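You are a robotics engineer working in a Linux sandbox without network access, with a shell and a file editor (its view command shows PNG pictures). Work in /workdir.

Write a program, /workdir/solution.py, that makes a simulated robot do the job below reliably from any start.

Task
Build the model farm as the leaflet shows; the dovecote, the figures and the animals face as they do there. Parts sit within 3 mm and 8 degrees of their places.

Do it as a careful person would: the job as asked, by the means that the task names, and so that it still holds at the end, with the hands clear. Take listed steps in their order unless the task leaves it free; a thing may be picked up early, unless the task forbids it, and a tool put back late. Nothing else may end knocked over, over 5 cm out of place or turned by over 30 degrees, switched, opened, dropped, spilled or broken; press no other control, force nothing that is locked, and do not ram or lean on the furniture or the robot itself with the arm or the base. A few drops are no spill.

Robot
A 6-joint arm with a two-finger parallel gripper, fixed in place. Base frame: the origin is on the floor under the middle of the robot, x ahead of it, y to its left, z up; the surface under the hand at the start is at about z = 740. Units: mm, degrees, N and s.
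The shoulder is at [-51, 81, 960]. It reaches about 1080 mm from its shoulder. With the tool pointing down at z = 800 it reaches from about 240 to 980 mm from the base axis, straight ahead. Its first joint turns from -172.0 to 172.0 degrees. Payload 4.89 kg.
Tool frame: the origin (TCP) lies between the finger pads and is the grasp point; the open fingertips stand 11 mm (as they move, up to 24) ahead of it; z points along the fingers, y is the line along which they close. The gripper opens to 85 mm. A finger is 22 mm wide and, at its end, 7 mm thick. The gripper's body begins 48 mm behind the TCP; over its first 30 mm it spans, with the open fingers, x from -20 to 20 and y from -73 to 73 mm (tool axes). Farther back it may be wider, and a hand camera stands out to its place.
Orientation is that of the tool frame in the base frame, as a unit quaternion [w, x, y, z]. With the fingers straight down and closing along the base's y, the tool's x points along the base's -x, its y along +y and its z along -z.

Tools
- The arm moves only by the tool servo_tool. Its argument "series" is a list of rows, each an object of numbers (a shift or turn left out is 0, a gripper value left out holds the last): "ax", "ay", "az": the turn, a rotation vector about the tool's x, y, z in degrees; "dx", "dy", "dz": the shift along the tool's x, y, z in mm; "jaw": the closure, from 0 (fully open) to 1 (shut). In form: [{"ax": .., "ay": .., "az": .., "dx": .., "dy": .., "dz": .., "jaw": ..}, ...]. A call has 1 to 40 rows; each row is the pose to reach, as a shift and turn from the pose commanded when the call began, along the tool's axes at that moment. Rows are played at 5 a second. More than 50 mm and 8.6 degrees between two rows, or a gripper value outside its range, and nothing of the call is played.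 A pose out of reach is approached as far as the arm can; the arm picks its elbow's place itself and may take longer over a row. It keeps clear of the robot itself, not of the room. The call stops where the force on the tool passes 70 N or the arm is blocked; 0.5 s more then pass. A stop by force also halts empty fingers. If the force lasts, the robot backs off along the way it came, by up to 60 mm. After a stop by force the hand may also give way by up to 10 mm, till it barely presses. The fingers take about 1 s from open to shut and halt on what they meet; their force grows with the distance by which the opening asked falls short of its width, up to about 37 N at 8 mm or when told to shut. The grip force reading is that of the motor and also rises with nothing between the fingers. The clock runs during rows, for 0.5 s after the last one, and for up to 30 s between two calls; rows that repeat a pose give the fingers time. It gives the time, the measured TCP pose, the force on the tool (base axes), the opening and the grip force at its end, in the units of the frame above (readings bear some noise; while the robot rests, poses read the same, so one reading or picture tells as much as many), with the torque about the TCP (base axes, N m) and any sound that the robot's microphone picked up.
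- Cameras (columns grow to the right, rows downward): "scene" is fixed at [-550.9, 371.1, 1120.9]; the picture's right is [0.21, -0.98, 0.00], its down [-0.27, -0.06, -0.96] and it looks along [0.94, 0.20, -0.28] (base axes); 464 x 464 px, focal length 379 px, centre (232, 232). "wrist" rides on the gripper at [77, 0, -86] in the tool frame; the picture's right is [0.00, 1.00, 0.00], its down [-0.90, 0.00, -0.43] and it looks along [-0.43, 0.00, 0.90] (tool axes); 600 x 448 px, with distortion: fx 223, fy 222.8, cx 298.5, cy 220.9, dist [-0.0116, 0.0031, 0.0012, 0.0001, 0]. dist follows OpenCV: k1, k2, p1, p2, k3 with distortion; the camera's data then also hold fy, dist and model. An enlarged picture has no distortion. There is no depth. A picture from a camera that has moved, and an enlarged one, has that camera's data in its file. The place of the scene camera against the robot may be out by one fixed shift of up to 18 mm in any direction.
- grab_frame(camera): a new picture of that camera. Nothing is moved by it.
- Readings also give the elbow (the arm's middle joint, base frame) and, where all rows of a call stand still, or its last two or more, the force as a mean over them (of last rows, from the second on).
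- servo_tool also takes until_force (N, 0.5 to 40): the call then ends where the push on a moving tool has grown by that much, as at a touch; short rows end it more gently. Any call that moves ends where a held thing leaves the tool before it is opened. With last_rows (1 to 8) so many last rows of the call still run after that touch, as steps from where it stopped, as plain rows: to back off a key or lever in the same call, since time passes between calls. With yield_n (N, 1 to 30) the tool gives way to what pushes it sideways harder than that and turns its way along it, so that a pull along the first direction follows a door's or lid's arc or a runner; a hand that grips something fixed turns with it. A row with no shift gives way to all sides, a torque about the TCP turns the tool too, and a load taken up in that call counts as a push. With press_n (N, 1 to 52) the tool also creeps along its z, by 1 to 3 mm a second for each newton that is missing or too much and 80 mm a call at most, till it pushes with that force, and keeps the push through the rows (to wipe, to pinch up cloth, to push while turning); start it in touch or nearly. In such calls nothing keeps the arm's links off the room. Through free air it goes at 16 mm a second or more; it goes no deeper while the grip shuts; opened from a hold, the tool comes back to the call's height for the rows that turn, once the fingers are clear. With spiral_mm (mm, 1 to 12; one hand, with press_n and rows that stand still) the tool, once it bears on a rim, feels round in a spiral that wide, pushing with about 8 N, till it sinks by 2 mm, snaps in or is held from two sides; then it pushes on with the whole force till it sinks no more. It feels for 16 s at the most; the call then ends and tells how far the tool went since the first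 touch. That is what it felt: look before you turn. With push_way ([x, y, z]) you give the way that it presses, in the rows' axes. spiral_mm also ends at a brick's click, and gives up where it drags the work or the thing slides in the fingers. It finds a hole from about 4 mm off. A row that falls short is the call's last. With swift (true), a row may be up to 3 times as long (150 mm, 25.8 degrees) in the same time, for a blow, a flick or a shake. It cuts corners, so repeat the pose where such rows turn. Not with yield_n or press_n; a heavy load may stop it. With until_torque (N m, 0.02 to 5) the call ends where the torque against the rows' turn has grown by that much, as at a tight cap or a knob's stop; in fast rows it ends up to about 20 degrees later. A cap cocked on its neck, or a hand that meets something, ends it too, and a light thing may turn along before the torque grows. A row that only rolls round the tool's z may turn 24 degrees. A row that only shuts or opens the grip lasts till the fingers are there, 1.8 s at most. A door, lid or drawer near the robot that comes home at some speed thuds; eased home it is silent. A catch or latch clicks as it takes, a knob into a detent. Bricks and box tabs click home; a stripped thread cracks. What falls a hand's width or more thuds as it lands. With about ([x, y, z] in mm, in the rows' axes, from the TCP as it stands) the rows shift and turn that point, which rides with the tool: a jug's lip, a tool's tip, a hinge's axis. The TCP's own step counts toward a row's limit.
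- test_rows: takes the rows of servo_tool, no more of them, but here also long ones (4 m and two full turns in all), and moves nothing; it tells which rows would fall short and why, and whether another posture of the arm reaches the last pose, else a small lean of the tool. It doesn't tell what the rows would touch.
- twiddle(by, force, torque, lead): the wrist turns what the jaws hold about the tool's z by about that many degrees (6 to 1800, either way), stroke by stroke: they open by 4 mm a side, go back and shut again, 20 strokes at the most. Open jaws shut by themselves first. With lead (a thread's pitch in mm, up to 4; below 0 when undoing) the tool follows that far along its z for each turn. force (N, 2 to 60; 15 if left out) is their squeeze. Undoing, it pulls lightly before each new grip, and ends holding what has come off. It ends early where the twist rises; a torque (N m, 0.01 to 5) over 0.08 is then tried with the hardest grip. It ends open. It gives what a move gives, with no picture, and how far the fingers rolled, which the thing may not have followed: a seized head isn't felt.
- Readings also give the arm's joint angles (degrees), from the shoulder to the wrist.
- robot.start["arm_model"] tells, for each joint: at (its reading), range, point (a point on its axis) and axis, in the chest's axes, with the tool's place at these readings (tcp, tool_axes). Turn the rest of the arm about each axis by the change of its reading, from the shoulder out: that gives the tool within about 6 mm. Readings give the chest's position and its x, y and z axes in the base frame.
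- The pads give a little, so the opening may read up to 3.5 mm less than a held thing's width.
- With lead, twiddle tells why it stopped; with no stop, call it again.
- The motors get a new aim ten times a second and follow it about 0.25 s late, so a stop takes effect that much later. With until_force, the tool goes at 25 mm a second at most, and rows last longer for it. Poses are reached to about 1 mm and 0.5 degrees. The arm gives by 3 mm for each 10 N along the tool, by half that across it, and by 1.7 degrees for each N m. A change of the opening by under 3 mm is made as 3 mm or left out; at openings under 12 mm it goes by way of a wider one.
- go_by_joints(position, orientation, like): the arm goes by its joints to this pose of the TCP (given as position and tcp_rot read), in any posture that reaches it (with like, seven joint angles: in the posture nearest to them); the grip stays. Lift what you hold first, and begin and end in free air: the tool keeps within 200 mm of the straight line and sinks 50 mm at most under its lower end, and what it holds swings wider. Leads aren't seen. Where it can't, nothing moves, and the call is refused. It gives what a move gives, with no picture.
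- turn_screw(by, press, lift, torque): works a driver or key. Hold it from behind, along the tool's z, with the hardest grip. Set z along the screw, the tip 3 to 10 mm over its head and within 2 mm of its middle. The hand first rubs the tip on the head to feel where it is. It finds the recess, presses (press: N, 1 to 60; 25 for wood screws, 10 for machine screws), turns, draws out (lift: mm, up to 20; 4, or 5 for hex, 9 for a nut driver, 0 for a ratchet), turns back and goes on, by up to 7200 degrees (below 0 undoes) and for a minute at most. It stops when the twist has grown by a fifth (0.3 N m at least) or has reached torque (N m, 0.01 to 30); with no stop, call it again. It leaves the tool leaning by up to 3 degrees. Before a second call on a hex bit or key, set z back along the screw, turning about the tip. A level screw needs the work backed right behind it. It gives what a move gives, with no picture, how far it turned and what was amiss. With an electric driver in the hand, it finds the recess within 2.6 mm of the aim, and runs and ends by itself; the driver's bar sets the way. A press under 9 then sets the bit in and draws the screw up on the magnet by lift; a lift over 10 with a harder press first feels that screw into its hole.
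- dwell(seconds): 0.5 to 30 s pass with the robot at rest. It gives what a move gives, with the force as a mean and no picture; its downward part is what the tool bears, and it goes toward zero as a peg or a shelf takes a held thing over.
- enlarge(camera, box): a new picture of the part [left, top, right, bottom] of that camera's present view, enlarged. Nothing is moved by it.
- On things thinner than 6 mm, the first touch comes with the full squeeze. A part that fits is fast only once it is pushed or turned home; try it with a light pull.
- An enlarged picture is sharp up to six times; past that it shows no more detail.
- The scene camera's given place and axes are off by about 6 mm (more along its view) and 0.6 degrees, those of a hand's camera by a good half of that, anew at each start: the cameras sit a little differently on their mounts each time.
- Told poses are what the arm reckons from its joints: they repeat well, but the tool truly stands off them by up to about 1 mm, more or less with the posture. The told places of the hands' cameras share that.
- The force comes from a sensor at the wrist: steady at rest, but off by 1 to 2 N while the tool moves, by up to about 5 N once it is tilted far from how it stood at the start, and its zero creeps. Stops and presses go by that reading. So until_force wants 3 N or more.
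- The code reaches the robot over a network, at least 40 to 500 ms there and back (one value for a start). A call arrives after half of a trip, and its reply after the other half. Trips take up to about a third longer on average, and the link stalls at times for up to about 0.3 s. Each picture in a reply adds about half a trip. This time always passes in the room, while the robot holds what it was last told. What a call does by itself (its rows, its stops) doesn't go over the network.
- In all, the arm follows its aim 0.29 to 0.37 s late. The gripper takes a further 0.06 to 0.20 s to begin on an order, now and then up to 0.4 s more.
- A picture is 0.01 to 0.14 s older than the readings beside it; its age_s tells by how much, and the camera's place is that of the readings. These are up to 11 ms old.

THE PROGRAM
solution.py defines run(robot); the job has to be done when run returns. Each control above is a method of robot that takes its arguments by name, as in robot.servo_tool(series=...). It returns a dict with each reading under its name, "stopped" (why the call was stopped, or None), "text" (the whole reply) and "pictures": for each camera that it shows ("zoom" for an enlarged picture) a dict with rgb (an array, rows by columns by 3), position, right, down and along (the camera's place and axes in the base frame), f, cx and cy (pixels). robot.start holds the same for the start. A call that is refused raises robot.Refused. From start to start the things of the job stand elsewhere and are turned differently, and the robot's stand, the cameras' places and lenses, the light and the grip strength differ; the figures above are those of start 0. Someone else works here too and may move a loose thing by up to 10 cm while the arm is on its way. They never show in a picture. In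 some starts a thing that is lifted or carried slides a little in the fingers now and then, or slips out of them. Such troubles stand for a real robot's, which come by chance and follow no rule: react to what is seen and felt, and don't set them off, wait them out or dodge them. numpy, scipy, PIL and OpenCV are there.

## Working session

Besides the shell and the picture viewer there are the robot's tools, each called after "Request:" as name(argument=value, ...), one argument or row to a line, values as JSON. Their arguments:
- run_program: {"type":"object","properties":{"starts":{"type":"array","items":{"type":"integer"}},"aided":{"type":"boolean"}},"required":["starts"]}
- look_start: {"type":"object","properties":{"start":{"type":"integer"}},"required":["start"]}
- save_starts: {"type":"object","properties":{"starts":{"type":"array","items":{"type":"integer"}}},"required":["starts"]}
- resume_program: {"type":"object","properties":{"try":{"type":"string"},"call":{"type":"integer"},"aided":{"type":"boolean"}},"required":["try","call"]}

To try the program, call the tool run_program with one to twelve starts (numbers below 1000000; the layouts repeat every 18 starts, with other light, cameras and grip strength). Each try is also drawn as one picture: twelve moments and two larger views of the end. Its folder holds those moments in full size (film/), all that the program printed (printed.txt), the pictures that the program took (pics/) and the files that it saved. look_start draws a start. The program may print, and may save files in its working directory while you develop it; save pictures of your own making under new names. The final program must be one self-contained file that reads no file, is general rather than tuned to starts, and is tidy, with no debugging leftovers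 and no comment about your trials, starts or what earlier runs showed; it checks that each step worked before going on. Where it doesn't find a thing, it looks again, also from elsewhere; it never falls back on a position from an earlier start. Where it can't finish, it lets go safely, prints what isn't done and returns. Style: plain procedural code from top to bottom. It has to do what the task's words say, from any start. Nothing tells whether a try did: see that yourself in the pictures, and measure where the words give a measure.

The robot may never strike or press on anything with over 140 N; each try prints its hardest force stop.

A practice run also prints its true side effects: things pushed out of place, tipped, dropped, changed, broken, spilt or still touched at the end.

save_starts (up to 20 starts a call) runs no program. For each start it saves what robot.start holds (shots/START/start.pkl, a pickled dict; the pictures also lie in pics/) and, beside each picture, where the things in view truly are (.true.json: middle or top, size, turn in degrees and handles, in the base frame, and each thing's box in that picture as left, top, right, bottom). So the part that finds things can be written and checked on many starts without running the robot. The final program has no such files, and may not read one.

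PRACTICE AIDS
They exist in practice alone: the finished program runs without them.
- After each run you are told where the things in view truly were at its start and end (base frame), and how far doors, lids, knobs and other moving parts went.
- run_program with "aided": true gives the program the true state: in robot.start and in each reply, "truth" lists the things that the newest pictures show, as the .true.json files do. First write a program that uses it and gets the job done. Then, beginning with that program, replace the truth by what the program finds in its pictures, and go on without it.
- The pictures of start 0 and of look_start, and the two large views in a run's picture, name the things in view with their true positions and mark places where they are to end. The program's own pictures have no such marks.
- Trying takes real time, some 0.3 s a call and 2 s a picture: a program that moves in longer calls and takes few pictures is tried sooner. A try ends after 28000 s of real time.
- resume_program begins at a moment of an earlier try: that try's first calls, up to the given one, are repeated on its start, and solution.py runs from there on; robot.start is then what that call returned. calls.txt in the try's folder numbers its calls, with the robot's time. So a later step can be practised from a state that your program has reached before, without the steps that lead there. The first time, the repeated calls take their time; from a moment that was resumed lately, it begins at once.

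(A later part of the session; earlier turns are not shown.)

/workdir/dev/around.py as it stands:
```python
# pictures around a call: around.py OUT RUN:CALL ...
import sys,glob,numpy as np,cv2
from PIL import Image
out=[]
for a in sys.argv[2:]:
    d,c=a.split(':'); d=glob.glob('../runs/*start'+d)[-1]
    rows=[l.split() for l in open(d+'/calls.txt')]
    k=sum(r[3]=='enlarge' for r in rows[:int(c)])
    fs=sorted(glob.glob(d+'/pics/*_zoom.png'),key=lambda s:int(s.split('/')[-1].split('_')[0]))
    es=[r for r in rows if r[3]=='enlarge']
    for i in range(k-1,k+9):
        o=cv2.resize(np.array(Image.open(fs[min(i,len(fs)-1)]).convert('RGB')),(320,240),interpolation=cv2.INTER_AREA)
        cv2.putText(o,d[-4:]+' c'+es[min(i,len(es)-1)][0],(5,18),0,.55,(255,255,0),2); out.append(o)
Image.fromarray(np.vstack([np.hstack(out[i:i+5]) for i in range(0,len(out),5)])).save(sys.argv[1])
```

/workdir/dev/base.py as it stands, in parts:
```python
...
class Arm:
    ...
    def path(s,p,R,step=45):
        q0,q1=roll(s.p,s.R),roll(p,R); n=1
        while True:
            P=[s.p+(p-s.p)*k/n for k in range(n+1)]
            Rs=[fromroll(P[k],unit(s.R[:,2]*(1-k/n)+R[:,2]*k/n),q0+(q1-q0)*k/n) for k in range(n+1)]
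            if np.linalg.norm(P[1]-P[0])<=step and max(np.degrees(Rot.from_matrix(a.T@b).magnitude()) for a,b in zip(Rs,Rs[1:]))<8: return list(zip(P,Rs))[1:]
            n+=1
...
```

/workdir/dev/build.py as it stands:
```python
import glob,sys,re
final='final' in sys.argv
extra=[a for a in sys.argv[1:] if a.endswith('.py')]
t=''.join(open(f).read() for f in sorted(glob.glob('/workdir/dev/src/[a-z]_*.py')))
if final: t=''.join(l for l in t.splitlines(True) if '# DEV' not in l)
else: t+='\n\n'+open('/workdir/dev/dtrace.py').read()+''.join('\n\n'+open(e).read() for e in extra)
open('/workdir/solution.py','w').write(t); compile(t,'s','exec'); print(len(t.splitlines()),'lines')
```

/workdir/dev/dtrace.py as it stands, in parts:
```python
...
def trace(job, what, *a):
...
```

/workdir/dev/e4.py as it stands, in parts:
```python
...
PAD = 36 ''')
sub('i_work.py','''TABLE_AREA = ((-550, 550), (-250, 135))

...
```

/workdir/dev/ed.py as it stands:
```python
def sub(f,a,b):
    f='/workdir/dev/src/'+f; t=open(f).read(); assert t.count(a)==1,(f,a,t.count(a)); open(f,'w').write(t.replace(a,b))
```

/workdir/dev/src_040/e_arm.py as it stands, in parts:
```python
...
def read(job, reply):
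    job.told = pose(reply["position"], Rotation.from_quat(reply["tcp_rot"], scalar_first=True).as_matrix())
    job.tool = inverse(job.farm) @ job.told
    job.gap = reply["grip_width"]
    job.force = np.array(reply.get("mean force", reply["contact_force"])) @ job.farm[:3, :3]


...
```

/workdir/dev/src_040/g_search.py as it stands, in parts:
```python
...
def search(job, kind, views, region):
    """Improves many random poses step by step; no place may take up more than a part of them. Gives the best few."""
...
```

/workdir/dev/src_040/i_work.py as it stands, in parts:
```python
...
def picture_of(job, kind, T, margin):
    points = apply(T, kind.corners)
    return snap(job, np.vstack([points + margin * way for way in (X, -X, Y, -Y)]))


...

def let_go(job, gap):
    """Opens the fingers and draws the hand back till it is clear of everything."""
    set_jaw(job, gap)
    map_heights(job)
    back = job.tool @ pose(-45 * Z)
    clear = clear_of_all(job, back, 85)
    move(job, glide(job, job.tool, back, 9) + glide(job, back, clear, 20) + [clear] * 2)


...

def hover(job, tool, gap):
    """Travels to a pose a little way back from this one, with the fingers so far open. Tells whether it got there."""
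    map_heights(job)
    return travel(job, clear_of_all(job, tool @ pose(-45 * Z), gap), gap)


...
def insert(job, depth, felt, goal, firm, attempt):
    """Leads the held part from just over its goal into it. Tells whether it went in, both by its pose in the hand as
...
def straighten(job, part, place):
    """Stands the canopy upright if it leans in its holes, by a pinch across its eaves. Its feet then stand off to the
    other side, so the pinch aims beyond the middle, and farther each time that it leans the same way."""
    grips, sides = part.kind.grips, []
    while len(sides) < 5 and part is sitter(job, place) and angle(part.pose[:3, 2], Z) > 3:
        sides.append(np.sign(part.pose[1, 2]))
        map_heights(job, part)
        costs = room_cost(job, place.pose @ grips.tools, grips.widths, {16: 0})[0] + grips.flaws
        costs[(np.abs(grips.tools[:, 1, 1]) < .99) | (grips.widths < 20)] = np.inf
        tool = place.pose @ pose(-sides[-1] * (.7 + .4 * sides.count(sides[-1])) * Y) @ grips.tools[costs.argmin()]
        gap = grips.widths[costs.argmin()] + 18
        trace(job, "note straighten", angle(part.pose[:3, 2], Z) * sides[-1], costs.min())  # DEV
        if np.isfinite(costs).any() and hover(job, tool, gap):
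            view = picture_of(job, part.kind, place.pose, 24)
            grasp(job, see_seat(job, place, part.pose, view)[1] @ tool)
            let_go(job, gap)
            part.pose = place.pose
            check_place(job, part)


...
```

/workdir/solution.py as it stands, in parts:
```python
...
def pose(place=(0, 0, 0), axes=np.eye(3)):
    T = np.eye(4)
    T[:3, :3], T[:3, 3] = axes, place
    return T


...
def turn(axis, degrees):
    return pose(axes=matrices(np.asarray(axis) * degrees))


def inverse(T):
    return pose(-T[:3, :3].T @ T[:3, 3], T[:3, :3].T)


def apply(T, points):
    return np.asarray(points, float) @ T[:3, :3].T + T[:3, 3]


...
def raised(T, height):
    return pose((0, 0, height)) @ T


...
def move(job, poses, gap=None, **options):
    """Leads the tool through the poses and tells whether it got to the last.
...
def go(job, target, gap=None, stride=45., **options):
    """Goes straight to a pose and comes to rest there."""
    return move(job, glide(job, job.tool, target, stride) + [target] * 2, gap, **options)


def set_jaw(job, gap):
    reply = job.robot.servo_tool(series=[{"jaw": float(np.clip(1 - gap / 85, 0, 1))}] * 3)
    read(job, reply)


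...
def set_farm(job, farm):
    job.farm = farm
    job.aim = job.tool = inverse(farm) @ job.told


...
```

```bash
cd /workdir/dev; cat > /tmp/c2.py <<'EOF'
# canopy lean after release and after each pinch, in aided trace runs
import pickle,glob,sys,re,numpy as np
for d in sorted(glob.glob('/workdir/runs/0[23]*_*')):
    try: L=open(d+'/trace.txt').read().split('\n')
    except: continue
    ii=[i for i,l in enumerate(L) if 'PLAN canopy True' in l]
    if not ii: continue
    i0=ii[-1]; out=[]; n=None; plan=L[i0]
    def tilt(n):
        tr=pickle.load(open(f'{d}/v/{n:04d}.pkl','rb'))['truth'] or []
        t=[x for x in tr if x['name']=='well canopy']
        return t[0]['tilt'] if t else None
    for l in L[i0+1:]:
        m=re.match(r'  snap (\d+)',l)
        if m: n=int(m[1])
        if 'PLAN' in l: break
        if 'there canopy' in l: out.append((tilt(n), re.findall(r'\[([^\]]*)\]',l)[-1].split()[0]))
        if 'down ' in l and not l.startswith('  mv'): out=[('d',l.split()[-1])]
    fs=sorted(glob.glob(d+'/v/*.pkl'))
    ends=[t for t in (tilt(int(f[-8:-4])) for f in fs[-4:]) if t is not None]
    print(d.split('/')[-1], re.search(r'y \[[^\]]*\] z \[[^\]]*\]',plan)[0], plan.split('True')[1].split()[1], out, 'END', ends[-1:] )
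EOF
python /tmp/c2.py
```

```text
021_start0 y [-1. -0. -0.] z [ 0.    0.5  -0.87] 40 [('d', '0.51'), (0, '-0.09')] END [0]
021_start14 y [-1. -0. -0.] z [ 0.    0.71 -0.71] 40 [('d', '0.31'), (3, '-0.1')] END [3]
021_start16 y [1. 0. 0.] z [ 0.    0.5  -0.87] 40 [('d', '-1.01'), (0, '-0.15')] END [0]
021_start2 y [-1. -0. -0.] z [ 0.    0.71 -0.71] 40 [('d', '0.29'), (0, '0.07')] END [0]
021_start3 y [1. 0. 0.] z [ 0.    0.26 -0.97] 40 [('d', '0.0'), (0, '0.03')] END [0]
022_start1804 y [-1. -0. -0.] z [ 0.   -0.5  -0.87] 40 [('d', '-1.32'), (0, '-0.14')] END [0]
022_start1806 y [-1. -0. -0.] z [ 0.    0.87 -0.5 ] 40 [('d', '14.16'), (4, '0.04')] END [5]
022_start1807 y [1. 0. 0.] z [ 0.    0.87 -0.5 ] 40 [('d', '-1.74'), (0, '-0.04')] END [0]
022_start1808 y [1. 0. 0.] z [ 0.   -0.71 -0.71] 40 [('d', '-0.12'), (0, '0.04')] END [0]
022_start1809 y [-0. -1. -0.] z [ 0.71  0.   -0.71] 22 [('d', '-0.33'), (0, '0.03')] END [0]
022_start1810 y [-1. -0. -0.] z [ 0.    0.5  -0.87] 40 [('d', '-0.48'), (7, '-0.')] END [7]
023_start1807 y [-1. -0. -0.] z [ 0.    0.87 -0.5 ] 40 [('d', '-0.67'), (0, '0.05')] END [0]
023_start1810 y [1. 0. 0.] z [ 0.   -0.5  -0.87] 40 [('d', '-0.14'), (3, '3.42'), (0, '-0.09')] END [0]
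023_start1811 y [1. 0. 0.] z [ 0.   -0.71 -0.71] 40 [('d', '0.23'), (0, '0.07')] END [0]
023_start1812 y [1. 0. 0.] z [ 0.   -0.71 -0.71] 40 [('d', '0.09'), (0, '0.06')] END [0]
023_start1813 y [1. 0. 0.] z [ 0.    0.5  -0.87] 40 [('d', '0.63'), (0, '0.09')] END [0]
023_start1815 y [0. 1. 0.] z [ 0.  0. -1.] 22 [('d', '-0.24'), (0, '0.02')] END [0]
024_start1801 y [1. 0. 0.] z [ 0.   -0.71 -0.71] 40 [('d', '0.96'), (2, '-3.44'), (2, '-3.26'), (0, '0.08')] END [0]
024_start1805 y [1. 0. 0.] z [ 0.   -0.71 -0.71] 40 [('d', '0.02'), (7, '-7.'), (0, '0.05')] END [0]
024_start1807 y [1. 0. 0.] z [ 0.    0.87 -0.5 ] 40 [('d', '2.04'), (0, '-0.05')] END [0]
024_start1812 y [-1. -0. -0.] z [ 0.    0.71 -0.71] 40 [('d', '0.53'), (4, '-3.57'), (2, '3.38'), (0, '0.01')] END [0]
024_start1813 y [1. 0. 0.] z [ 0.    0.5  -0.87] 40 [('d', '-2.13'), (0, '-0.01')] END [0]
024_start1817 y [-1. -0. -0.] z [ 0.    0.87 -0.5 ] 40 [('d', '0.38'), (0, '-0.01')] END [0]
025_start1807 y [-1. -0. -0.] z [ 0.    0.87 -0.5 ] 40 [('d', '-0.7'), (0, '0.03')] END [0]
025_start2522 y [-1. -0. -0.] z [ 0.    0.71 -0.71] 40 [('d', '-0.21'), (2, '3.37'), (4, '-3.55')] END [5]
025_start2523 y [-1. -0. -0.] z [ 0.    0.26 -0.97] 40 [('d', '-0.14'), (0, '-0.11')] END [0]
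025_start2526 y [-1. -0. -0.] z [ 0.    0.87 -0.5 ] 40 [('d', '-0.04'), (0, '3.52'), (0, '0.07')] END [0]
025_start2536 y [-1. -0. -0.] z [ 0.    0.5  -0.87] 40 [('d', '-0.91'), (5, '-3.69'), (0, '0.08')] END [0]
026_start3602 y [-1. -0. -0.] z [ 0.    0.71 -0.71] 40 [('d', '0.19'), (3, '-0.16')] END [3]
026_start3604 y [1. 0. 0.] z [ 0.   -0.71 -0.71] 40 [('d', '0.15'), (3, '3.44'), (0, '-0.02')] END [0]
026_start3607 y [1. 0. 0.] z [ 0.    0.87 -0.5 ] 40 [('d', '-0.55'), (0, '0.')] END [0]
026_start3617 y [-1. -0. -0.] z [ 0.    0.87 -0.5 ] 40 [(79, '0.')] END [79]
027_start3607 y [1. 0. 0.] z [ 0.    0.87 -0.5 ] 40 [('d', '-0.53'), (0, '0.04')] END [0]
027_start3619 y [0. 1. 0.] z [ 0.87  0.   -0.5 ] 22 [('d', '-0.03'), (0, '-0.03')] END [0]
027_start3621 y [-1. -0. -0.] z [ 0.    0.26 -0.97] 40 [('d', '-0.4'), (4, '3.45'), (4, '3.62')] END [6]
028_start4500 y [-1. -0. -0.] z [ 0.    0.71 -0.71] 40 [('d', '-0.0'), (0, '0.05')] END [0]
028_start4501 y [1. 0. 0.] z [ 0.   -0.71 -0.71] 40 [('d', '0.11'), (4, '-3.52'), (4, '-3.58')] END [5]
028_start4502 y [1. 0. 0.] z [ 0.   -0.71 -0.71] 40 [('d', '0.56'), (0, '0.02')] END [0]
028_start4503 y [-1. -0. -0.] z [ 0.    0.26 -0.97] 40 [('d', '-0.25'), (0, '-0.08')] END [0]
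028_start4504 y [1. 0. 0.] z [ 0.   -0.71 -0.71] 40 [('d', '-0.47'), (7, '6.93'), (7, '6.88'), (0, '-0.04')] END [0]
028_start4505 y [-1. -0. -0.] z [ 0.    0.71 -0.71] 40 [('d', '0.04'), (0, '0.07')] END [0]
029_start4506 y [1. 0. 0.] z [ 0.   -0.5  -0.87] 40 [('d', '-0.14'), (0, '-0.01')] END [0]
029_start4507 y [1. 0. 0.] z [ 0.   -0.87 -0.5 ] 40 [('d', '-0.63'), (0, '0.03')] END [0]
029_start4508 y [1. 0. 0.] z [ 0.   -0.71 -0.71] 40 [('d', '0.03'), (0, '0.02')] END [0]
029_start4509 y [-0. -1. -0.] z [-0.71  0.   -0.71] 22 [('d', '0.05'), (0, '-0.04')] END [0]
029_start4510 y [-1. -0. -0.] z [ 0.    0.5  -0.87] 40 [('d', '0.94'), (0, '-0.08')] END [0]
029_start4511 y [-1. -0. -0.] z [ 0.    0.71 -0.71] 40 [('d', '0.34'), (4, '-3.51'), (0, '0.02')] END [0]
030_start4512 y [1. 0. 0.] z [ 0.   -0.71 -0.71] 40 [('d', '0.37'), (3, '3.56'), (2, '0.14')] END [0]
030_start4513 y [1. 0. 0.] z [ 0.    0.87 -0.5 ] 40 [('d', '1.2'), (0, '-0.05')] END [0]
030_start4514 y [1. 0. 0.] z [ 0.   -0.71 -0.71] 40 [('d', '0.1'), (4, '3.6'), (0, '0.')] END [0]
030_start4515 y [0. 1. 0.] z [ 0.  0. -1.] 22 [('d', '-0.38'), (0, '0.06')] END [0]
030_start4516 y [1. 0. 0.] z [ 0.   -0.5  -0.87] 40 [('d', '-0.6'), (5, '3.61'), (0, '-0.')] END [0]
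030_start4517 y [1. 0. 0.] z [ 0.   -0.87 -0.5 ] 40 [('d', '-0.11'), (3, '-3.51'), (0, '0.12')] END [0]
038_start4505 y [-1. -0. -0.] z [ 0.    0.71 -0.71] 40 [('d', '-0.39'), (7, '-7.02'), (0, '-0.02')] END [0]
038_start4512 y [1. 0. 0.] z [ 0.   -0.71 -0.71] 40 [('d', '0.17'), (7, '-6.96'), (0, '-0.04')] END [0]
038_start5411 y [-1. -0. -0.] z [ 0.    0.71 -0.71] 40 [('d', '0.08'), (7, '-6.95'), (0, '0.09')] END [0]
038_start5414 y [1. 0. 0.] z [ 0.   -0.71 -0.71] 40 [('d', '-0.11'), (4, '-3.51'), (3, '3.48'), (0, '-0.')] END [0]
039_start4508 y [-1. -0. -0.] z [ 0.    0.71 -0.71] 40 [('d', '0.43'), (0, '0.08')] END [0]
039_start4513 y [-1. -0. -0.] z [ 0.   -0.87 -0.5 ] 40 [('d', '0.92'), (0, '-0.06')] END [0]
039_start5405 y [-1. -0. -0.] z [ 0.    0.71 -0.71] 40 [('d', '-0.2'), (4, '3.59'), (3, '-3.43'), (4, '-3.52'), (4, '-3.56'), (3, '3.42'), (4, '-3.64')] END [6]
039_start5414 y [1. 0. 0.] z [ 0.   -0.71 -0.71] 40 [('d', '0.17'), (0, '0.09')] END [0]
```

```bash
cd /workdir/dev; cat > x_can.py <<'EOF'
def run(robot):
    f = open("probe.txt", "w")
    job = SimpleNamespace(robot=robot, farm=np.eye(4), shoulder=np.array([-51, 81, 960.]))
    read(job, robot.dwell(seconds=.5))
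    def truth():
        return {t["name"]: t for t in robot.grab_frame(camera="wrist")["truth"]}
    t = truth()
    c = t["model well"]["centre"]
    set_farm(job, pose((c[0], c[1], c[2] - 26)) @ turn(Z, -45) @ pose((-50, 48, 0)))
    print(job.tool, t["well canopy"], t["model well"], file=f, flush=True)
    axes = job.tool[:3, :3].round()
    def at(y, z=88): return pose((50, -48 + y, z), axes)
    def state():
        t = truth()["well canopy"]
        return t["tilt"], apply(inverse(job.farm), t["centre"])[1] + 48
    go(job, at(0, 100), 40, stride=5)
    go(job, at(0), 40, stride=5)
    for gap in (0, 23, 24.5):
        for e in (-1.8, -1.2, -.6, 0, .6, 1.2, 1.8):
            row = []
            for side in (1, -1):
                move(job, [at(3.2 * side)] * 4); set_jaw(job, 24); set_jaw(job, 40)
                before = state()
                move(job, [at(e)] * 4); move(job, [at(e)] * 2)
                set_jaw(job, gap); y, g = job.tool[1, 3] + 48, job.gap
                set_jaw(job, 40)
                after = state()
                row.append(f"from {before[0]} {before[1]:+.1f} at {y:+.2f} gap {g} -> {after[0]} {after[1]:+.1f}")
            print(gap, e, *row, sep=" | ", file=f, flush=True)
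    go(job, raised(job.tool, 80), stride=10)
EOF
python build.py x_can.py
```

```text
2250 lines
```

Request:
resume_program(
  try="040_start6309",
  call=310,
  aided=true,
)

```text
start 6309: the program ran to its end; ended at 1256 s after 383 calls; force stops 0; side effects: none; picture: runs/041_start6309/film.png
truly, at the start (base frame, mm): long barn wall middle [353.0, 686.0, 789.0], turned -45.0 degrees; short barn wall middle [117.0, 725.0, 759.0], turned -131.0 degrees; short barn wall middle [192.0, 799.0, 746.0], turned 145.0 degrees; barn post middle [269.0, 672.0, 788.0], turned -45.0 degrees; barn post middle [304.0, 636.0, 788.0], turned -45.0 degrees; clay donkey middle [345.0, 596.0, 780.0], turned -45.0 degrees; barn beam middle [320.0, 286.0, 746.0], turned 133.0 degrees; barn roof middle [232.0, 557.0, 779.0], turned -78.0 degrees; dovecote foot middle [693.0, 325.0, 782.0], turned -45.0 degrees; dovecote loft middle [527.0, 187.0, 777.0], turned -45.0 degrees; dovecote roof middle [564.0, 104.0, 775.0], turned 18.0 degrees; brass finial middle [618.0, 320.0, 773.0], turned -24.0 degrees; model cypress middle [813.0, 226.0, 807.0], turned -45.0 degrees; model cypress middle [764.0, 177.0, 807.0], turned -45.0 degrees; model well middle [749.0, 269.0, 768.0], turned -45.0 degrees; well canopy middle [794.0, 98.0, 763.0], turned 78.0 degrees
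truly, at the end (base frame, mm): long barn wall middle [488.0, 538.0, 799.0], turned -45.0 degrees; short barn wall middle [424.0, 558.0, 799.0], turned 135.0 degrees; short barn wall middle [508.0, 474.0, 799.0], turned 135.0 degrees; barn post middle [394.0, 528.0, 798.0], turned -135.0 degrees; barn post middle [478.0, 444.0, 798.0], turned -135.0 degrees; clay donkey middle [458.0, 504.0, 790.0], turned -45.0 degrees; barn beam middle [436.0, 485.0, 831.0], turned -45.0 degrees; barn roof middle [463.0, 513.0, 857.0], turned 135.0 degrees; dovecote foot middle [580.0, 410.0, 792.0], turned -44.0 degrees; dovecote loft middle [527.0, 187.0, 777.0], turned -45.0 degrees; dovecote roof middle [564.0, 104.0, 775.0], turned 18.0 degrees; model cypress middle [813.0, 226.0, 807.0], turned -45.0 degrees; model cypress middle [764.0, 177.0, 807.0], turned -45.0 degrees; model well middle [492.0, 366.0, 778.0], turned -45.0 degrees; well canopy middle [490.0, 365.0, 808.0], turned 135.0 degrees; clay shepherd middle [626.0, 272.0, 786.0], turned -45.0 degrees
```

```bash
cd /workdir/dev; cat ../runs/041_start6309/probe.txt
```

```text
[[ -1.     0.    -0.    50.07]
 [  0.     1.     0.   -49.06]
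 [  0.     0.    -1.   132.9 ]
 [  0.     0.     0.     1.  ]] {'name': 'well canopy', 'centre': [493.0, 368.0, 809.0], 'size': [40.0, 22.0, 57.0], 'yaw': 135.0, 'tilt': 5, 'foot_top_z': [779.0, 838.0]} {'name': 'model well', 'centre': [492.0, 366.0, 778.0], 'size': [38.0, 38.0, 32.0], 'yaw': -45.0, 'tilt': 0, 'foot_top_z': [762.0, 794.0]}
0 | -1.8 | from 5 +2.1 at -1.56 gap 21.6 -> 0 +0.0 | from 4 -1.4 at -1.91 gap 21.6 -> 5 -1.4
0 | -1.2 | from 0 +0.0 at -1.13 gap 21.6 -> 5 -1.4 | from 5 -1.4 at -1.27 gap 21.6 -> 7 -2.1
0 | -0.6 | from 2 +1.4 at -0.78 gap 21.6 -> 2 +1.4 | from 5 -1.4 at -0.49 gap 21.6 -> 0 +0.7
0 | 0 | from 3 +1.4 at -0.14 gap 21.6 -> 3 -1.4 | from 3 -1.4 at -0.42 gap 21.6 -> 3 +1.4
0 | 0.6 | from 3 +1.4 at +1.06 gap 21.6 -> 3 -1.4 | from 3 -1.4 at +0.00 gap 21.6 -> 3 -1.4
0 | 1.2 | from 4 +1.4 at +1.56 gap 21.6 -> 0 +0.0 | from 4 +1.4 at +1.34 gap 21.6 -> 6 +2.8
0 | 1.8 | from 6 +2.8 at +1.98 gap 21.6 -> 7 +2.8 | from 3 -1.4 at +1.91 gap 22.0 -> 3 +1.4
23 | -1.8 | from 3 +1.4 at -1.63 gap 23.1 -> 3 -1.4 | from 3 -1.4 at -1.41 gap 23.1 -> 0 +0.0
23 | -1.2 | from 5 +2.1 at -1.48 gap 23.1 -> 5 +2.1 | from 2 -1.4 at -1.48 gap 23.1 -> 2 -1.4
23 | -0.6 | from 6 +2.8 at -0.64 gap 23.1 -> 0 +0.0 | from 3 -1.4 at -0.78 gap 23.1 -> 2 +1.4
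23 | 0 | from 2 +1.4 at +0.42 gap 23.1 -> 0 +0.0 | from 5 -1.4 at +0.00 gap 23.1 -> 7 -2.1
23 | 0.6 | from 0 +0.0 at +0.35 gap 23.1 -> 0 +0.0 | from 6 -2.1 at +0.99 gap 23.1 -> 6 -2.1
23 | 1.2 | from 2 +1.4 at +0.85 gap 23.1 -> 0 +0.0 | from 6 -2.1 at +1.20 gap 23.1 -> 0 +0.0
23 | 1.8 | from 3 +1.4 at +1.77 gap 23.1 -> 3 -1.4 | from 3 -1.4 at +1.91 gap 23.1 -> 3 +1.4
24.5 | -1.8 | from 3 +1.4 at -1.70 gap 24.4 -> 4 -1.4 | from 4 -1.4 at -1.70 gap 24.4 -> 4 -1.4
24.5 | -1.2 | from 5 +2.1 at -1.41 gap 24.4 -> 0 +0.0 | from 5 -1.4 at -1.48 gap 24.4 -> 0 +0.7
24.5 | -0.6 | from 2 +1.4 at -0.64 gap 24.4 -> 4 -1.4 | from 4 -1.4 at -0.42 gap 24.4 -> 4 -1.4
24.5 | 0 | from 4 +1.4 at +0.07 gap 24.4 -> 0 +0.0 | from 3 -1.4 at +0.28 gap 24.4 -> 2 +1.4
24.5 | 0.6 | from 2 +1.4 at +0.92 gap 24.4 -> 0 +0.0 | from 5 -1.4 at +0.64 gap 24.4 -> 0 +0.0
24.5 | 1.2 | from 4 +1.4 at +1.13 gap 24.4 -> 4 +1.4 | from 4 -1.4 at +1.06 gap 24.4 -> 2 +1.4
24.5 | 1.8 | from 2 +1.4 at +1.84 gap 24.4 -> 2 +1.4 | from 6 -2.1 at +2.05 gap 24.4 -> 6 -2.1
```

```bash
cd /workdir/dev; python - <<'EOF'
t=open('x_can.py').read()
a=t.index('    for gap in (0, 23')
t=t[:a]+'''    for gaps_ in ((22.6,), (23.5,), (0, 25)):
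        for e in (-1.2, -.6, 0, .6, 1.2):
            row = []
            for side in (1, -1):
                move(job, [at(3.6 * side, 100)] * 3, 40); move(job, [at(3.6 * side, z) for z in (96, 92, 88, 88)]); set_jaw(job, 26); set_jaw(job, 40)
                before = state()
                move(job, [at(e)] * 4)
                for gap in gaps_: set_jaw(job, gap)
                y, g = job.tool[1, 3] + 48, job.gap
                robot.dwell(seconds=1)
                caged = state()
                move(job, [raised(job.aim, z) for z in np.arange(1, 23, 1.5)] + [raised(job.aim, 23)] * 5)
                after = state()
                row.append(f"from {before[0]} {before[1]:+.1f} at {y:+.2f} gap {g} caged {caged[0]} {caged[1]:+.1f} -> {after[0]} {after[1]:+.1f}")
                set_jaw(job, 40)
            print(gaps_, e, *row, sep=" | ", file=f, flush=True)
    go(job, raised(job.tool, 80), stride=10)
'''
open('x_can2.py','w').write(t)
EOF
python build.py x_can2.py
```

```text
2254 lines
```

Request:
resume_program(
  try="040_start6309",
  call=310,
  aided=true,
)

```text
start 6309: the program ran to its end; ended at 1330 s after 375 calls; force stops 0; side effects: none; picture: runs/042_start6309/film.png
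truly, at the start (base frame, mm): long barn wall middle [353.0, 686.0, 789.0], turned -45.0 degrees; short barn wall middle [117.0, 725.0, 759.0], turned -131.0 degrees; short barn wall middle [192.0, 799.0, 746.0], turned 145.0 degrees; barn post middle [269.0, 672.0, 788.0], turned -45.0 degrees; barn post middle [304.0, 636.0, 788.0], turned -45.0 degrees; clay donkey middle [345.0, 596.0, 780.0], turned -45.0 degrees; barn beam middle [320.0, 286.0, 746.0], turned 133.0 degrees; barn roof middle [232.0, 557.0, 779.0], turned -78.0 degrees; dovecote foot middle [693.0, 325.0, 782.0], turned -45.0 degrees; dovecote loft middle [527.0, 187.0, 777.0], turned -45.0 degrees; dovecote roof middle [564.0, 104.0, 775.0], turned 18.0 degrees; brass finial middle [618.0, 320.0, 773.0], turned -24.0 degrees; model cypress middle [813.0, 226.0, 807.0], turned -45.0 degrees; model cypress middle [764.0, 177.0, 807.0], turned -45.0 degrees; model well middle [749.0, 269.0, 768.0], turned -45.0 degrees; well canopy middle [794.0, 98.0, 763.0], turned 78.0 degrees
truly, at the end (base frame, mm): long barn wall middle [488.0, 538.0, 799.0], turned -45.0 degrees; short barn wall middle [424.0, 558.0, 799.0], turned 135.0 degrees; short barn wall middle [508.0, 474.0, 799.0], turned 135.0 degrees; barn post middle [394.0, 528.0, 798.0], turned -135.0 degrees; barn post middle [478.0, 444.0, 798.0], turned -135.0 degrees; clay donkey middle [458.0, 504.0, 790.0], turned -45.0 degrees; barn beam middle [436.0, 485.0, 831.0], turned -45.0 degrees; barn roof middle [463.0, 513.0, 857.0], turned 135.0 degrees; dovecote foot middle [580.0, 410.0, 792.0], turned -44.0 degrees; dovecote loft middle [527.0, 187.0, 777.0], turned -45.0 degrees; dovecote roof middle [564.0, 104.0, 775.0],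 turned 18.0 degrees; model cypress middle [813.0, 226.0, 807.0], turned -45.0 degrees; model cypress middle [764.0, 177.0, 807.0], turned -45.0 degrees; model well middle [492.0, 366.0, 778.0], turned -45.0 degrees; well canopy middle [492.0, 366.0, 808.0], turned 135.0 degrees; clay shepherd middle [626.0, 272.0, 786.0], turned -45.0 degrees
```

```bash
cd /workdir/dev; tail -n +5 ../runs/042_start6309/probe.txt
```

```text
(22.6,) | -1.2 | from 5 +2.1 at -1.06 gap 22.0 caged 1 +0.0 -> 0 +0.0 | from 4 -1.4 at -0.71 gap 22.0 caged 1 +0.0 -> 6 -2.1
(22.6,) | -0.6 | from 6 -2.1 at -0.57 gap 22.0 caged 2 +0.0 -> 6 -1.4 | from 6 -1.4 at -0.71 gap 22.0 caged 2 +0.0 -> 0 +0.7
(22.6,) | 0 | from 0 +0.0 at +0.49 gap 22.0 caged 1 +0.0 -> 3 -1.4 | from 3 -1.4 at -0.07 gap 22.0 caged 0 +0.0 -> 0 +0.0
(22.6,) | 0.6 | from 5 +2.1 at +0.49 gap 22.0 caged 1 +0.0 -> 0 +0.0 | from 4 -1.4 at +0.71 gap 22.0 caged 0 +0.0 -> 6 +2.8
(22.6,) | 1.2 | from 6 +2.8 at +1.13 gap 23.1 caged 3 +0.7 -> 6 +2.8 | from 0 +0.0 at +1.41 gap 23.1 caged 3 +1.4 -> 2 -1.4
(23.5,) | -1.2 | from 6 +2.8 at -0.78 gap 23.1 caged 0 +0.0 -> 3 +1.4 | from 7 -2.8 at -0.99 gap 23.1 caged 3 -0.7 -> 5 -1.4
(23.5,) | -0.6 | from 2 +1.4 at -0.35 gap 23.1 caged 0 +0.0 -> 0 +0.0 | from 7 -2.8 at -0.71 gap 23.1 caged 1 +0.0 -> 0 +0.0
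(23.5,) | 0 | from 7 +2.8 at -0.28 gap 23.1 caged 0 +0.0 -> 0 +0.0 | from 2 -1.4 at -0.21 gap 23.1 caged 1 +0.0 -> 0 +0.0
(23.5,) | 0.6 | from 6 +2.8 at +0.92 gap 23.1 caged 1 +0.0 -> 7 +2.8 | from 0 +0.0 at +0.49 gap 23.1 caged 0 +0.0 -> 0 +0.0
(23.5,) | 1.2 | from 7 +2.8 at +1.91 gap 23.1 caged 3 +1.4 -> 7 +2.8 | from 2 -1.4 at +1.34 gap 23.1 caged 1 +0.0 -> 0 +0.0
(0, 25) | -1.2 | from 7 +2.8 at -0.85 gap 25.3 caged 0 +0.0 -> 0 +0.0 | from 6 +2.8 at -1.13 gap 25.3 caged 0 +0.0 -> 0 +0.0
(0, 25) | -0.6 | from 7 +2.8 at -1.06 gap 25.3 caged 0 +0.0 -> 0 +0.0 | from 3 -1.4 at -0.35 gap 25.3 caged 0 +0.0 -> 0 +0.0
(0, 25) | 0 | from 6 +2.1 at +0.64 gap 25.3 caged 3 +1.4 -> 3 +1.4 | from 2 -1.4 at +0.00 gap 25.3 caged 2 +1.4 -> 1 +0.7
(0, 25) | 0.6 | from 4 +2.1 at +1.06 gap 25.3 caged 3 +1.4 -> 5 +2.1 | from 0 +0.0 at +0.78 gap 25.3 caged 0 +0.0 -> 0 +0.0
(0, 25) | 1.2 | from 7 +2.8 at +1.13 gap 25.3 caged 4 +1.4 -> 5 +2.1 | from 2 -1.4 at +1.63 gap 25.3 caged 0 +0.0 -> 0 +0.0
```

```bash
cd /workdir/dev; python - <<'EOF'
t=open('x_can.py').read()
a=t.index('    for gap in (0, 23')
t=t[:a]+'''    for gaps_ in ((0, 25), (24.5,)):
        for e in (-.2, .3, .7, 1.1, 1.5, 2):
            row = []
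            for side in (1, -1, 1):
                move(job, [at(4 * side - .5, 110)] * 2 + [at(4 * side - .5, z) for z in (104, 98, 92, 88, 88)], 40); set_jaw(job, 26); set_jaw(job, 40)
                before = state()
                way = np.sign(before[1] - .3) if before[0] else side
                move(job, [at(-.5 - way * e)] * 4)
                for gap in gaps_: set_jaw(job, gap)
                y, g = job.tool[1, 3] + 48.5, job.gap
                move(job, [raised(job.tool, z) for z in (9, 18, 27, 36, 45, 45, 45, 45, 45, 45)])
                after = state()
                row.append(f"from {before[0] * way:+.0f} at {-way * y:+.2f} gap {g} -> {after[0]} {after[1]:+.1f}")
            print(gaps_, e, *row, sep=" | ", file=f, flush=True)
    go(job, raised(job.tool, 80), stride=10)
'''
open('x_can3.py','w').write(t)
EOF
python build.py x_can3.py
```

```text
2252 lines
```

Request:
resume_program(
  try="040_start6309",
  call=310,
  aided=true,
)

```text
start 6309: the program ran to its end; ended at 1228 s after 311 calls; force stops 0; side effects: none; picture: runs/043_start6309/film.png
truly, at the start (base frame, mm): long barn wall middle [353.0, 686.0, 789.0], turned -45.0 degrees; short barn wall middle [117.0, 725.0, 759.0], turned -131.0 degrees; short barn wall middle [192.0, 799.0, 746.0], turned 145.0 degrees; barn post middle [269.0, 672.0, 788.0], turned -45.0 degrees; barn post middle [304.0, 636.0, 788.0], turned -45.0 degrees; clay donkey middle [345.0, 596.0, 780.0], turned -45.0 degrees; barn beam middle [320.0, 286.0, 746.0], turned 133.0 degrees; barn roof middle [232.0, 557.0, 779.0], turned -78.0 degrees; dovecote foot middle [693.0, 325.0, 782.0], turned -45.0 degrees; dovecote loft middle [527.0, 187.0, 777.0], turned -45.0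 degrees; dovecote roof middle [564.0, 104.0, 775.0], turned 18.0 degrees; brass finial middle [618.0, 320.0, 773.0], turned -24.0 degrees; model cypress middle [813.0, 226.0, 807.0], turned -45.0 degrees; model cypress middle [764.0, 177.0, 807.0], turned -45.0 degrees; model well middle [749.0, 269.0, 768.0], turned -45.0 degrees; well canopy middle [794.0, 98.0, 763.0], turned 78.0 degrees
truly, at the end (base frame, mm): long barn wall middle [488.0, 538.0, 799.0], turned -45.0 degrees; short barn wall middle [424.0, 558.0, 799.0], turned 135.0 degrees; short barn wall middle [508.0, 474.0, 799.0], turned 135.0 degrees; barn post middle [394.0, 528.0, 798.0], turned -135.0 degrees; barn post middle [478.0, 444.0, 798.0], turned -135.0 degrees; clay donkey middle [458.0, 504.0, 790.0], turned -45.0 degrees; barn beam middle [436.0, 485.0, 831.0], turned -45.0 degrees; barn roof middle [463.0, 513.0, 857.0], turned 135.0 degrees; dovecote foot middle [580.0, 410.0, 792.0], turned -44.0 degrees; dovecote loft middle [527.0, 187.0, 777.0], turned -45.0 degrees; dovecote roof middle [564.0, 104.0, 775.0], turned 18.0 degrees; model cypress middle [813.0, 226.0, 807.0], turned -45.0 degrees; model cypress middle [764.0, 177.0, 807.0], turned -45.0 degrees; model well middle [492.0, 366.0, 778.0], turned -45.0 degrees; well canopy middle [491.0, 365.0, 809.0], turned 135.0 degrees; clay shepherd middle [626.0, 272.0, 786.0], turned -45.0 degrees
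```

```bash
cd /workdir/dev; tail -n +5 ../runs/043_start6309/probe.txt
```

```text
(0, 25) | -0.2 | from +5 at -0.36 gap 25.3 -> 0 +0.0 | from -3 at -0.49 gap 25.3 -> 2 +1.4 | from +2 at -0.57 gap 25.3 -> 0 +0.0
(0, 25) | 0.3 | from +4 at +0.28 gap 25.3 -> 0 +0.0 | from -5 at +0.50 gap 25.3 -> 0 +0.7 | from -7 at +0.50 gap 25.3 -> 0 +0.7
(0, 25) | 0.7 | from -7 at +1.07 gap 25.3 -> 0 +0.0 | from -7 at +0.64 gap 25.3 -> 0 +0.7 | from -7 at +0.78 gap 25.3 -> 0 +1.4
(0, 25) | 1.1 | from +0 at +0.98 gap 25.3 -> 0 +1.4 | from -7 at +1.14 gap 25.3 -> 0 +0.7 | from -7 at +1.07 gap 25.3 -> 0 +0.7
(0, 25) | 1.5 | from +0 at +1.20 gap 25.3 -> 5 -1.4 | from -5 at +1.07 gap 25.3 -> 1 +0.0 | from +2 at +1.06 gap 25.3 -> 4 -1.4
(0, 25) | 2 | from +5 at +2.19 gap 25.3 -> 4 -1.4 | from -4 at +1.98 gap 25.3 -> 0 +0.0 | from +3 at +1.90 gap 25.3 -> 5 -1.4
(24.5,) | -0.2 | from +3 at -0.15 gap 24.0 -> 0 +0.7 | from -7 at +0.29 gap 24.0 -> 0 +0.7 | from +0 at -0.29 gap 24.0 -> 0 +0.7
(24.5,) | 0.3 | from +0 at +0.21 gap 24.0 -> 7 -2.1 | from -7 at +0.08 gap 24.0 -> 0 +0.7 | from -6 at +0.50 gap 24.0 -> 0 +0.7
(24.5,) | 0.7 | from +0 at +0.63 gap 24.4 -> 3 +1.4 | from -5 at +0.57 gap 24.0 -> 0 +0.7 | from -5 at +1.21 gap 24.0 -> 0 +0.0
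(24.5,) | 1.1 | from -5 at +0.78 gap 24.4 -> 0 +0.7 | from -7 at +0.57 gap 24.0 -> 0 +0.7 | from -7 at +1.14 gap 24.0 -> 0 +0.7
(24.5,) | 1.5 | from +0 at +1.20 gap 24.4 -> 5 -1.4 | from -5 at +1.70 gap 24.4 -> 0 +0.0 | from +3 at +1.13 gap 24.4 -> 7 -2.1
(24.5,) | 2 | from -6 at +2.13 gap 24.0 -> 2 +1.4 | from -7 at +2.13 gap 24.0 -> 0 +0.7 | from +0 at +1.48 gap 24.0 -> 4 -1.4
```

```bash
cd /workdir/dev; cat > /tmp/e3.py <<'EOF'
import sys; sys.path.insert(0, '/workdir/dev')
from ed import sub
sub('i_work.py', '''    """Stands the canopy upright if it leans in its holes, by a pinch across its eaves. Its feet then stand off to the
    other side, so the pinch aims beyond the middle, and farther each time that it leans the same way."""
''', '''    """Stands the canopy upright if it leans in its holes, by a pinch across its eaves. Its feet then stand off to the
    other side, so the pinch aims beyond the middle, and farther each time that it leans the same way. The fingers
    open only a little, so that it comes to rest between them."""
''')
sub('i_work.py', '(.7 + .4 * sides.count', '(.2 + .4 * sides.count')
sub('i_work.py', '''        gap = grips.widths[costs.argmin()] + 18
''', '')
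sub('i_work.py', '''hover(job, tool, gap):
            view = picture_of(job, part.kind, place.pose, 24)
''', '''hover(job, tool, grips.widths[costs.argmin()] + 18):
            view = picture_of(job, part.kind, place.pose, 24)
''')
sub('i_work.py', '''@ tool)
            let_go(job, gap)
''', '''@ tool)
            let_go(job, job.gap + 3.5)
''')
EOF
python /tmp/e3.py; python build.py final; sed -n '/^def straighten/,/^def carry_out/p' ../solution.py; python around.py m2.png 6303:226 6306:226 6306:266 
```

```text
2130 lines
def straighten(job, part, place):
    """Stands the canopy upright if it leans in its holes, by a pinch across its eaves. Its feet then stand off to the
    other side, so the pinch aims beyond the middle, and farther each time that it leans the same way. The fingers
    open only a little, so that it comes to rest between them."""
    grips, sides = part.kind.grips, []
    while len(sides) < 5 and part is sitter(job, place) and angle(part.pose[:3, 2], Z) > 3:
        sides.append(np.sign(part.pose[1, 2]))
        map_heights(job, part)
        costs = room_cost(job, place.pose @ grips.tools, grips.widths, {16: 0})[0] + grips.flaws
        costs[(np.abs(grips.tools[:, 1, 1]) < .99) | (grips.widths < 20)] = np.inf
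        tool = place.pose @ pose(-sides[-1] * (.2 + .4 * sides.count(sides[-1])) * Y) @ grips.tools[costs.argmin()]
        if np.isfinite(costs).any() and hover(job, tool, grips.widths[costs.argmin()] + 18):
            view = picture_of(job, part.kind, place.pose, 24)
            grasp(job, see_seat(job, place, part.pose, view)[1] @ tool)
            let_go(job, job.gap + 3.5)
            part.pose = place.pose
            check_place(job, part)


def carry_out(job, part, place, plan):
```

```bash
cd /workdir/dev; sed -i "s#glob.glob('../runs/\*start'+d)\[-1\]#[x for x in sorted(glob.glob('../runs/*start'+d)) if glob.glob(x+'/pics/*_zoom.png')][-1]#" around.py; python around.py m3.png 6306:420 6309:106 6312:369 6300:93
```

```text
(no output)
```

View /workdir/dev/m2.png

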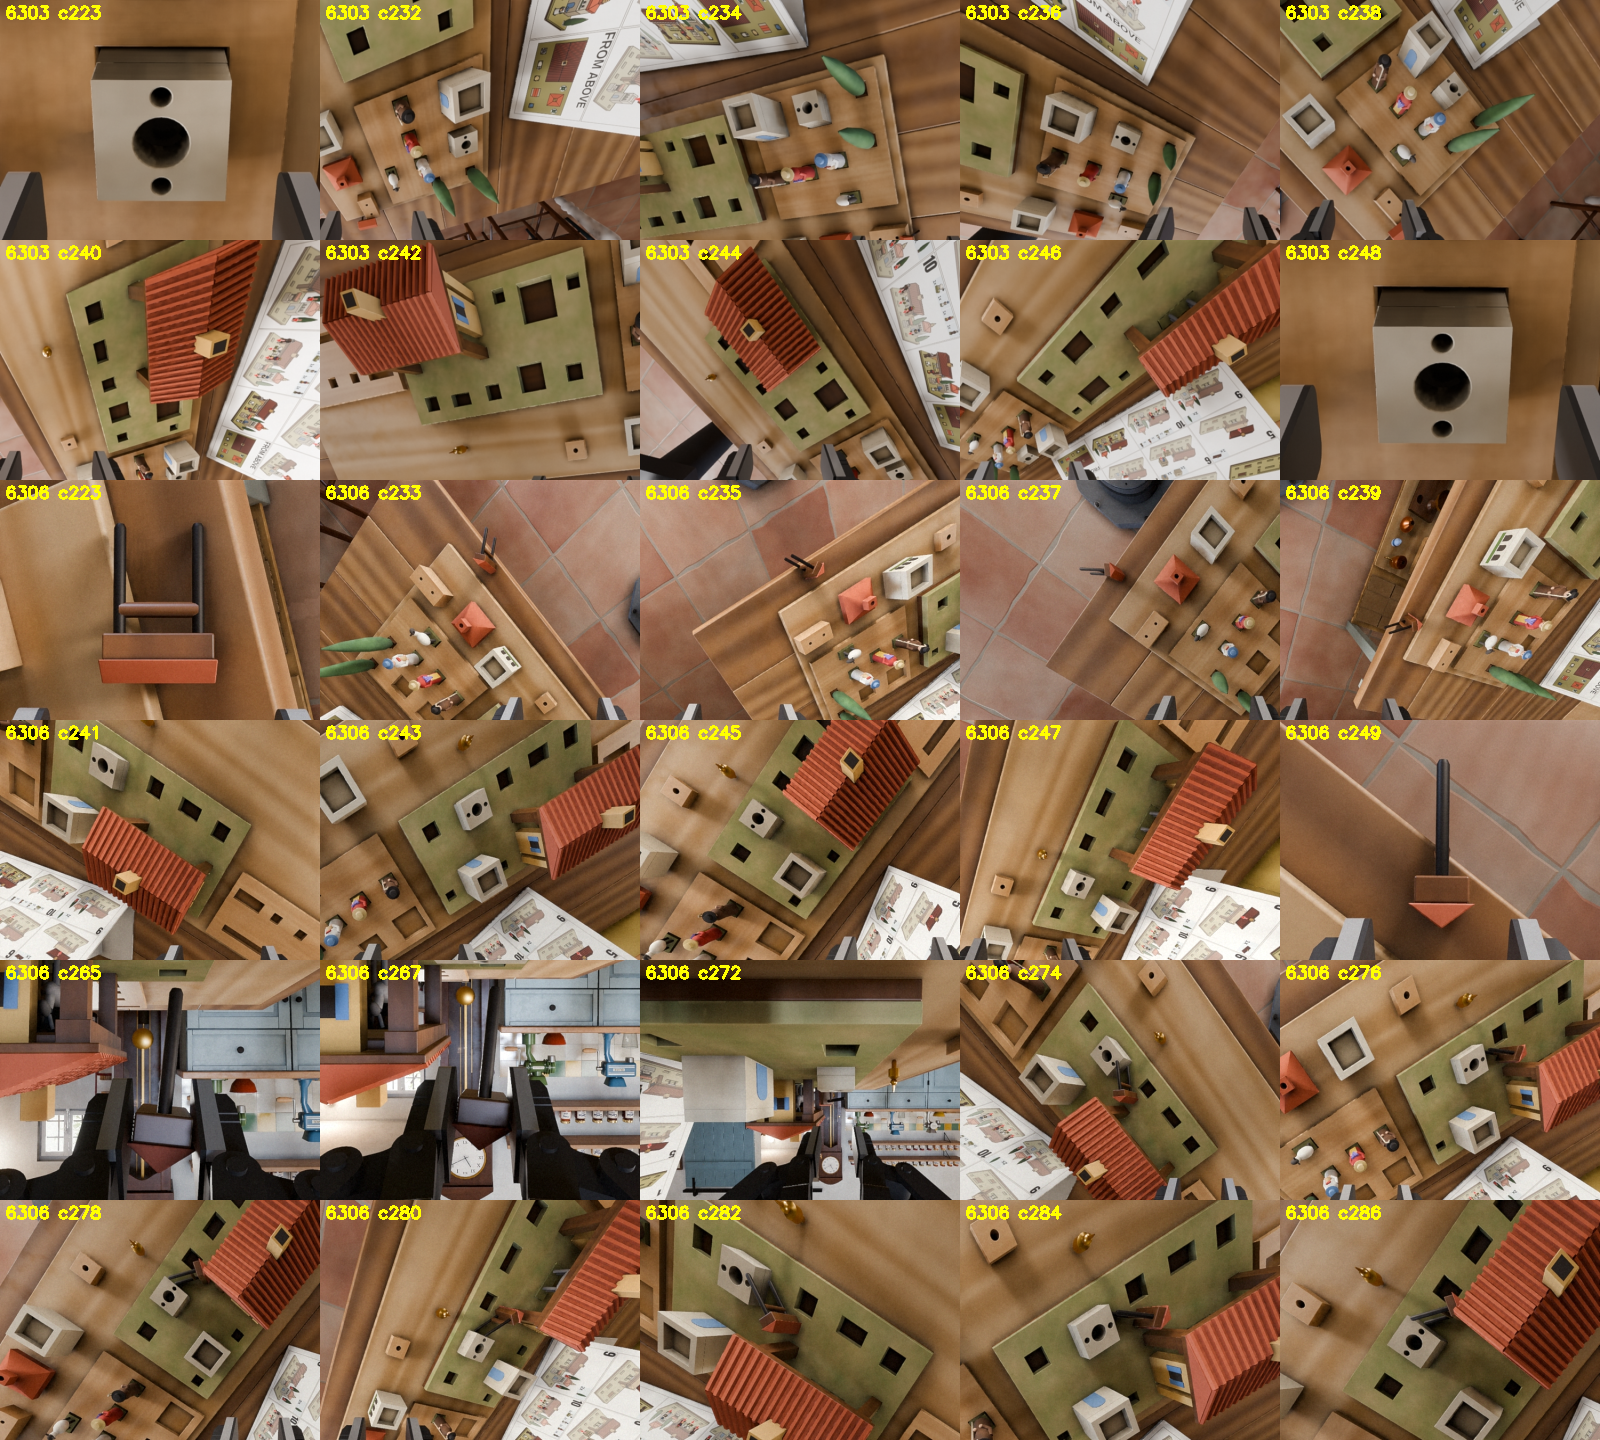

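```bash
cd /workdir/dev; awk 'NR>=221 && NR<=312' ../runs/040_start6306/calls.txt | awk '{printf "%s:%s:%s ", $1,$2,substr($4,1,1)} END {print ""}'; python - <<'EOF'
import glob,numpy as np,cv2
from PIL import Image
d='../runs/040_start6306'
rows=[l.split() for l in open(d+'/calls.txt')]
fs=sorted(glob.glob(d+'/pics/*_zoom.png'),key=lambda s:int(s.split('/')[-1].split('_')[0]))
es=[int(r[0]) for r in rows if r[3]=='enlarge']
out=[]
for f,c in zip(fs,es):
    if 249<=c<=272 or 286<c<=312:
        o=cv2.resize(np.array(Image.open(f).convert('RGB')),(360,270),interpolation=cv2.INTER_AREA)
        cv2.putText(o,'c%d'%c,(5,18),0,.55,(255,255,0),2); out.append(o)
while len(out)%4: out.append(0*out[0])
Image.fromarray(np.vstack([np.hstack(out[i:i+4]) for i in range(0,len(out),4)])).save('m4.png')
EOF
ls ../runs/040_start6306/pics | sed -n 1,12p
```

```text
221:508.0:e 222:516.0:s 223:516.1:e 224:519.3:s 225:521.3:s 226:523.1:s 227:525.2:s 228:527.0:s 229:528.4:s 230:530.7:s 231:533.1:s 232:535.4:s 233:535.5:e 234:540.1:s 235:540.2:e 236:542.7:s 237:542.9:e 238:546.0:s 239:546.1:e 240:553.4:s 241:553.5:e 242:556.9:s 243:557.0:e 244:559.6:s 245:559.7:e 246:562.8:s 247:563.0:e 248:569.4:s 249:569.6:e 250:572.7:s 251:575.0:s 252:576.8:s 253:578.8:s 254:584.5:s 255:584.6:e 256:586.9:s 257:587.1:e 258:588.4:s 259:591.8:s 260:593.6:s 261:595.2:s 262:596.8:s 263:601.5:s 264:604.1:s 265:604.2:e 266:607.3:s 267:607.4:e 268:608.8:s 269:616.5:s 270:618.1:s 271:620.8:s 272:620.9:e 273:625.8:s 274:625.9:e 275:631.1:s 276:631.2:e 277:633.8:s 278:633.9:e 279:636.8:s 280:636.9:e 281:645.4:s 282:645.5:e 283:649.9:s 284:650.0:e 285:652.4:s 286:652.5:e 287:655.2:s 288:655.3:e 289:662.1:s 290:662.2:e 291:665.4:s 292:668.0:s 293:669.9:s 294:671.9:s 295:676.7:s 296:676.9:e 297:678.8:s 298:682.1:s 299:683.7:s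 300:686.2:s 301:693.1:s 302:693.2:e 303:696.4:s 304:698.6:s 305:700.4:s 306:702.5:s 307:707.9:s 308:708.0:e 309:710.6:s 310:710.7:e 311:712.0:s 312:718.7:s 
000_scene.json
000_scene.png
000_wrist.json
000_wrist.png
004_zoom.json
004_zoom.png
005_zoom.json
005_zoom.png
008_zoom.json
008_zoom.png
010_zoom.json
010_zoom.png
```

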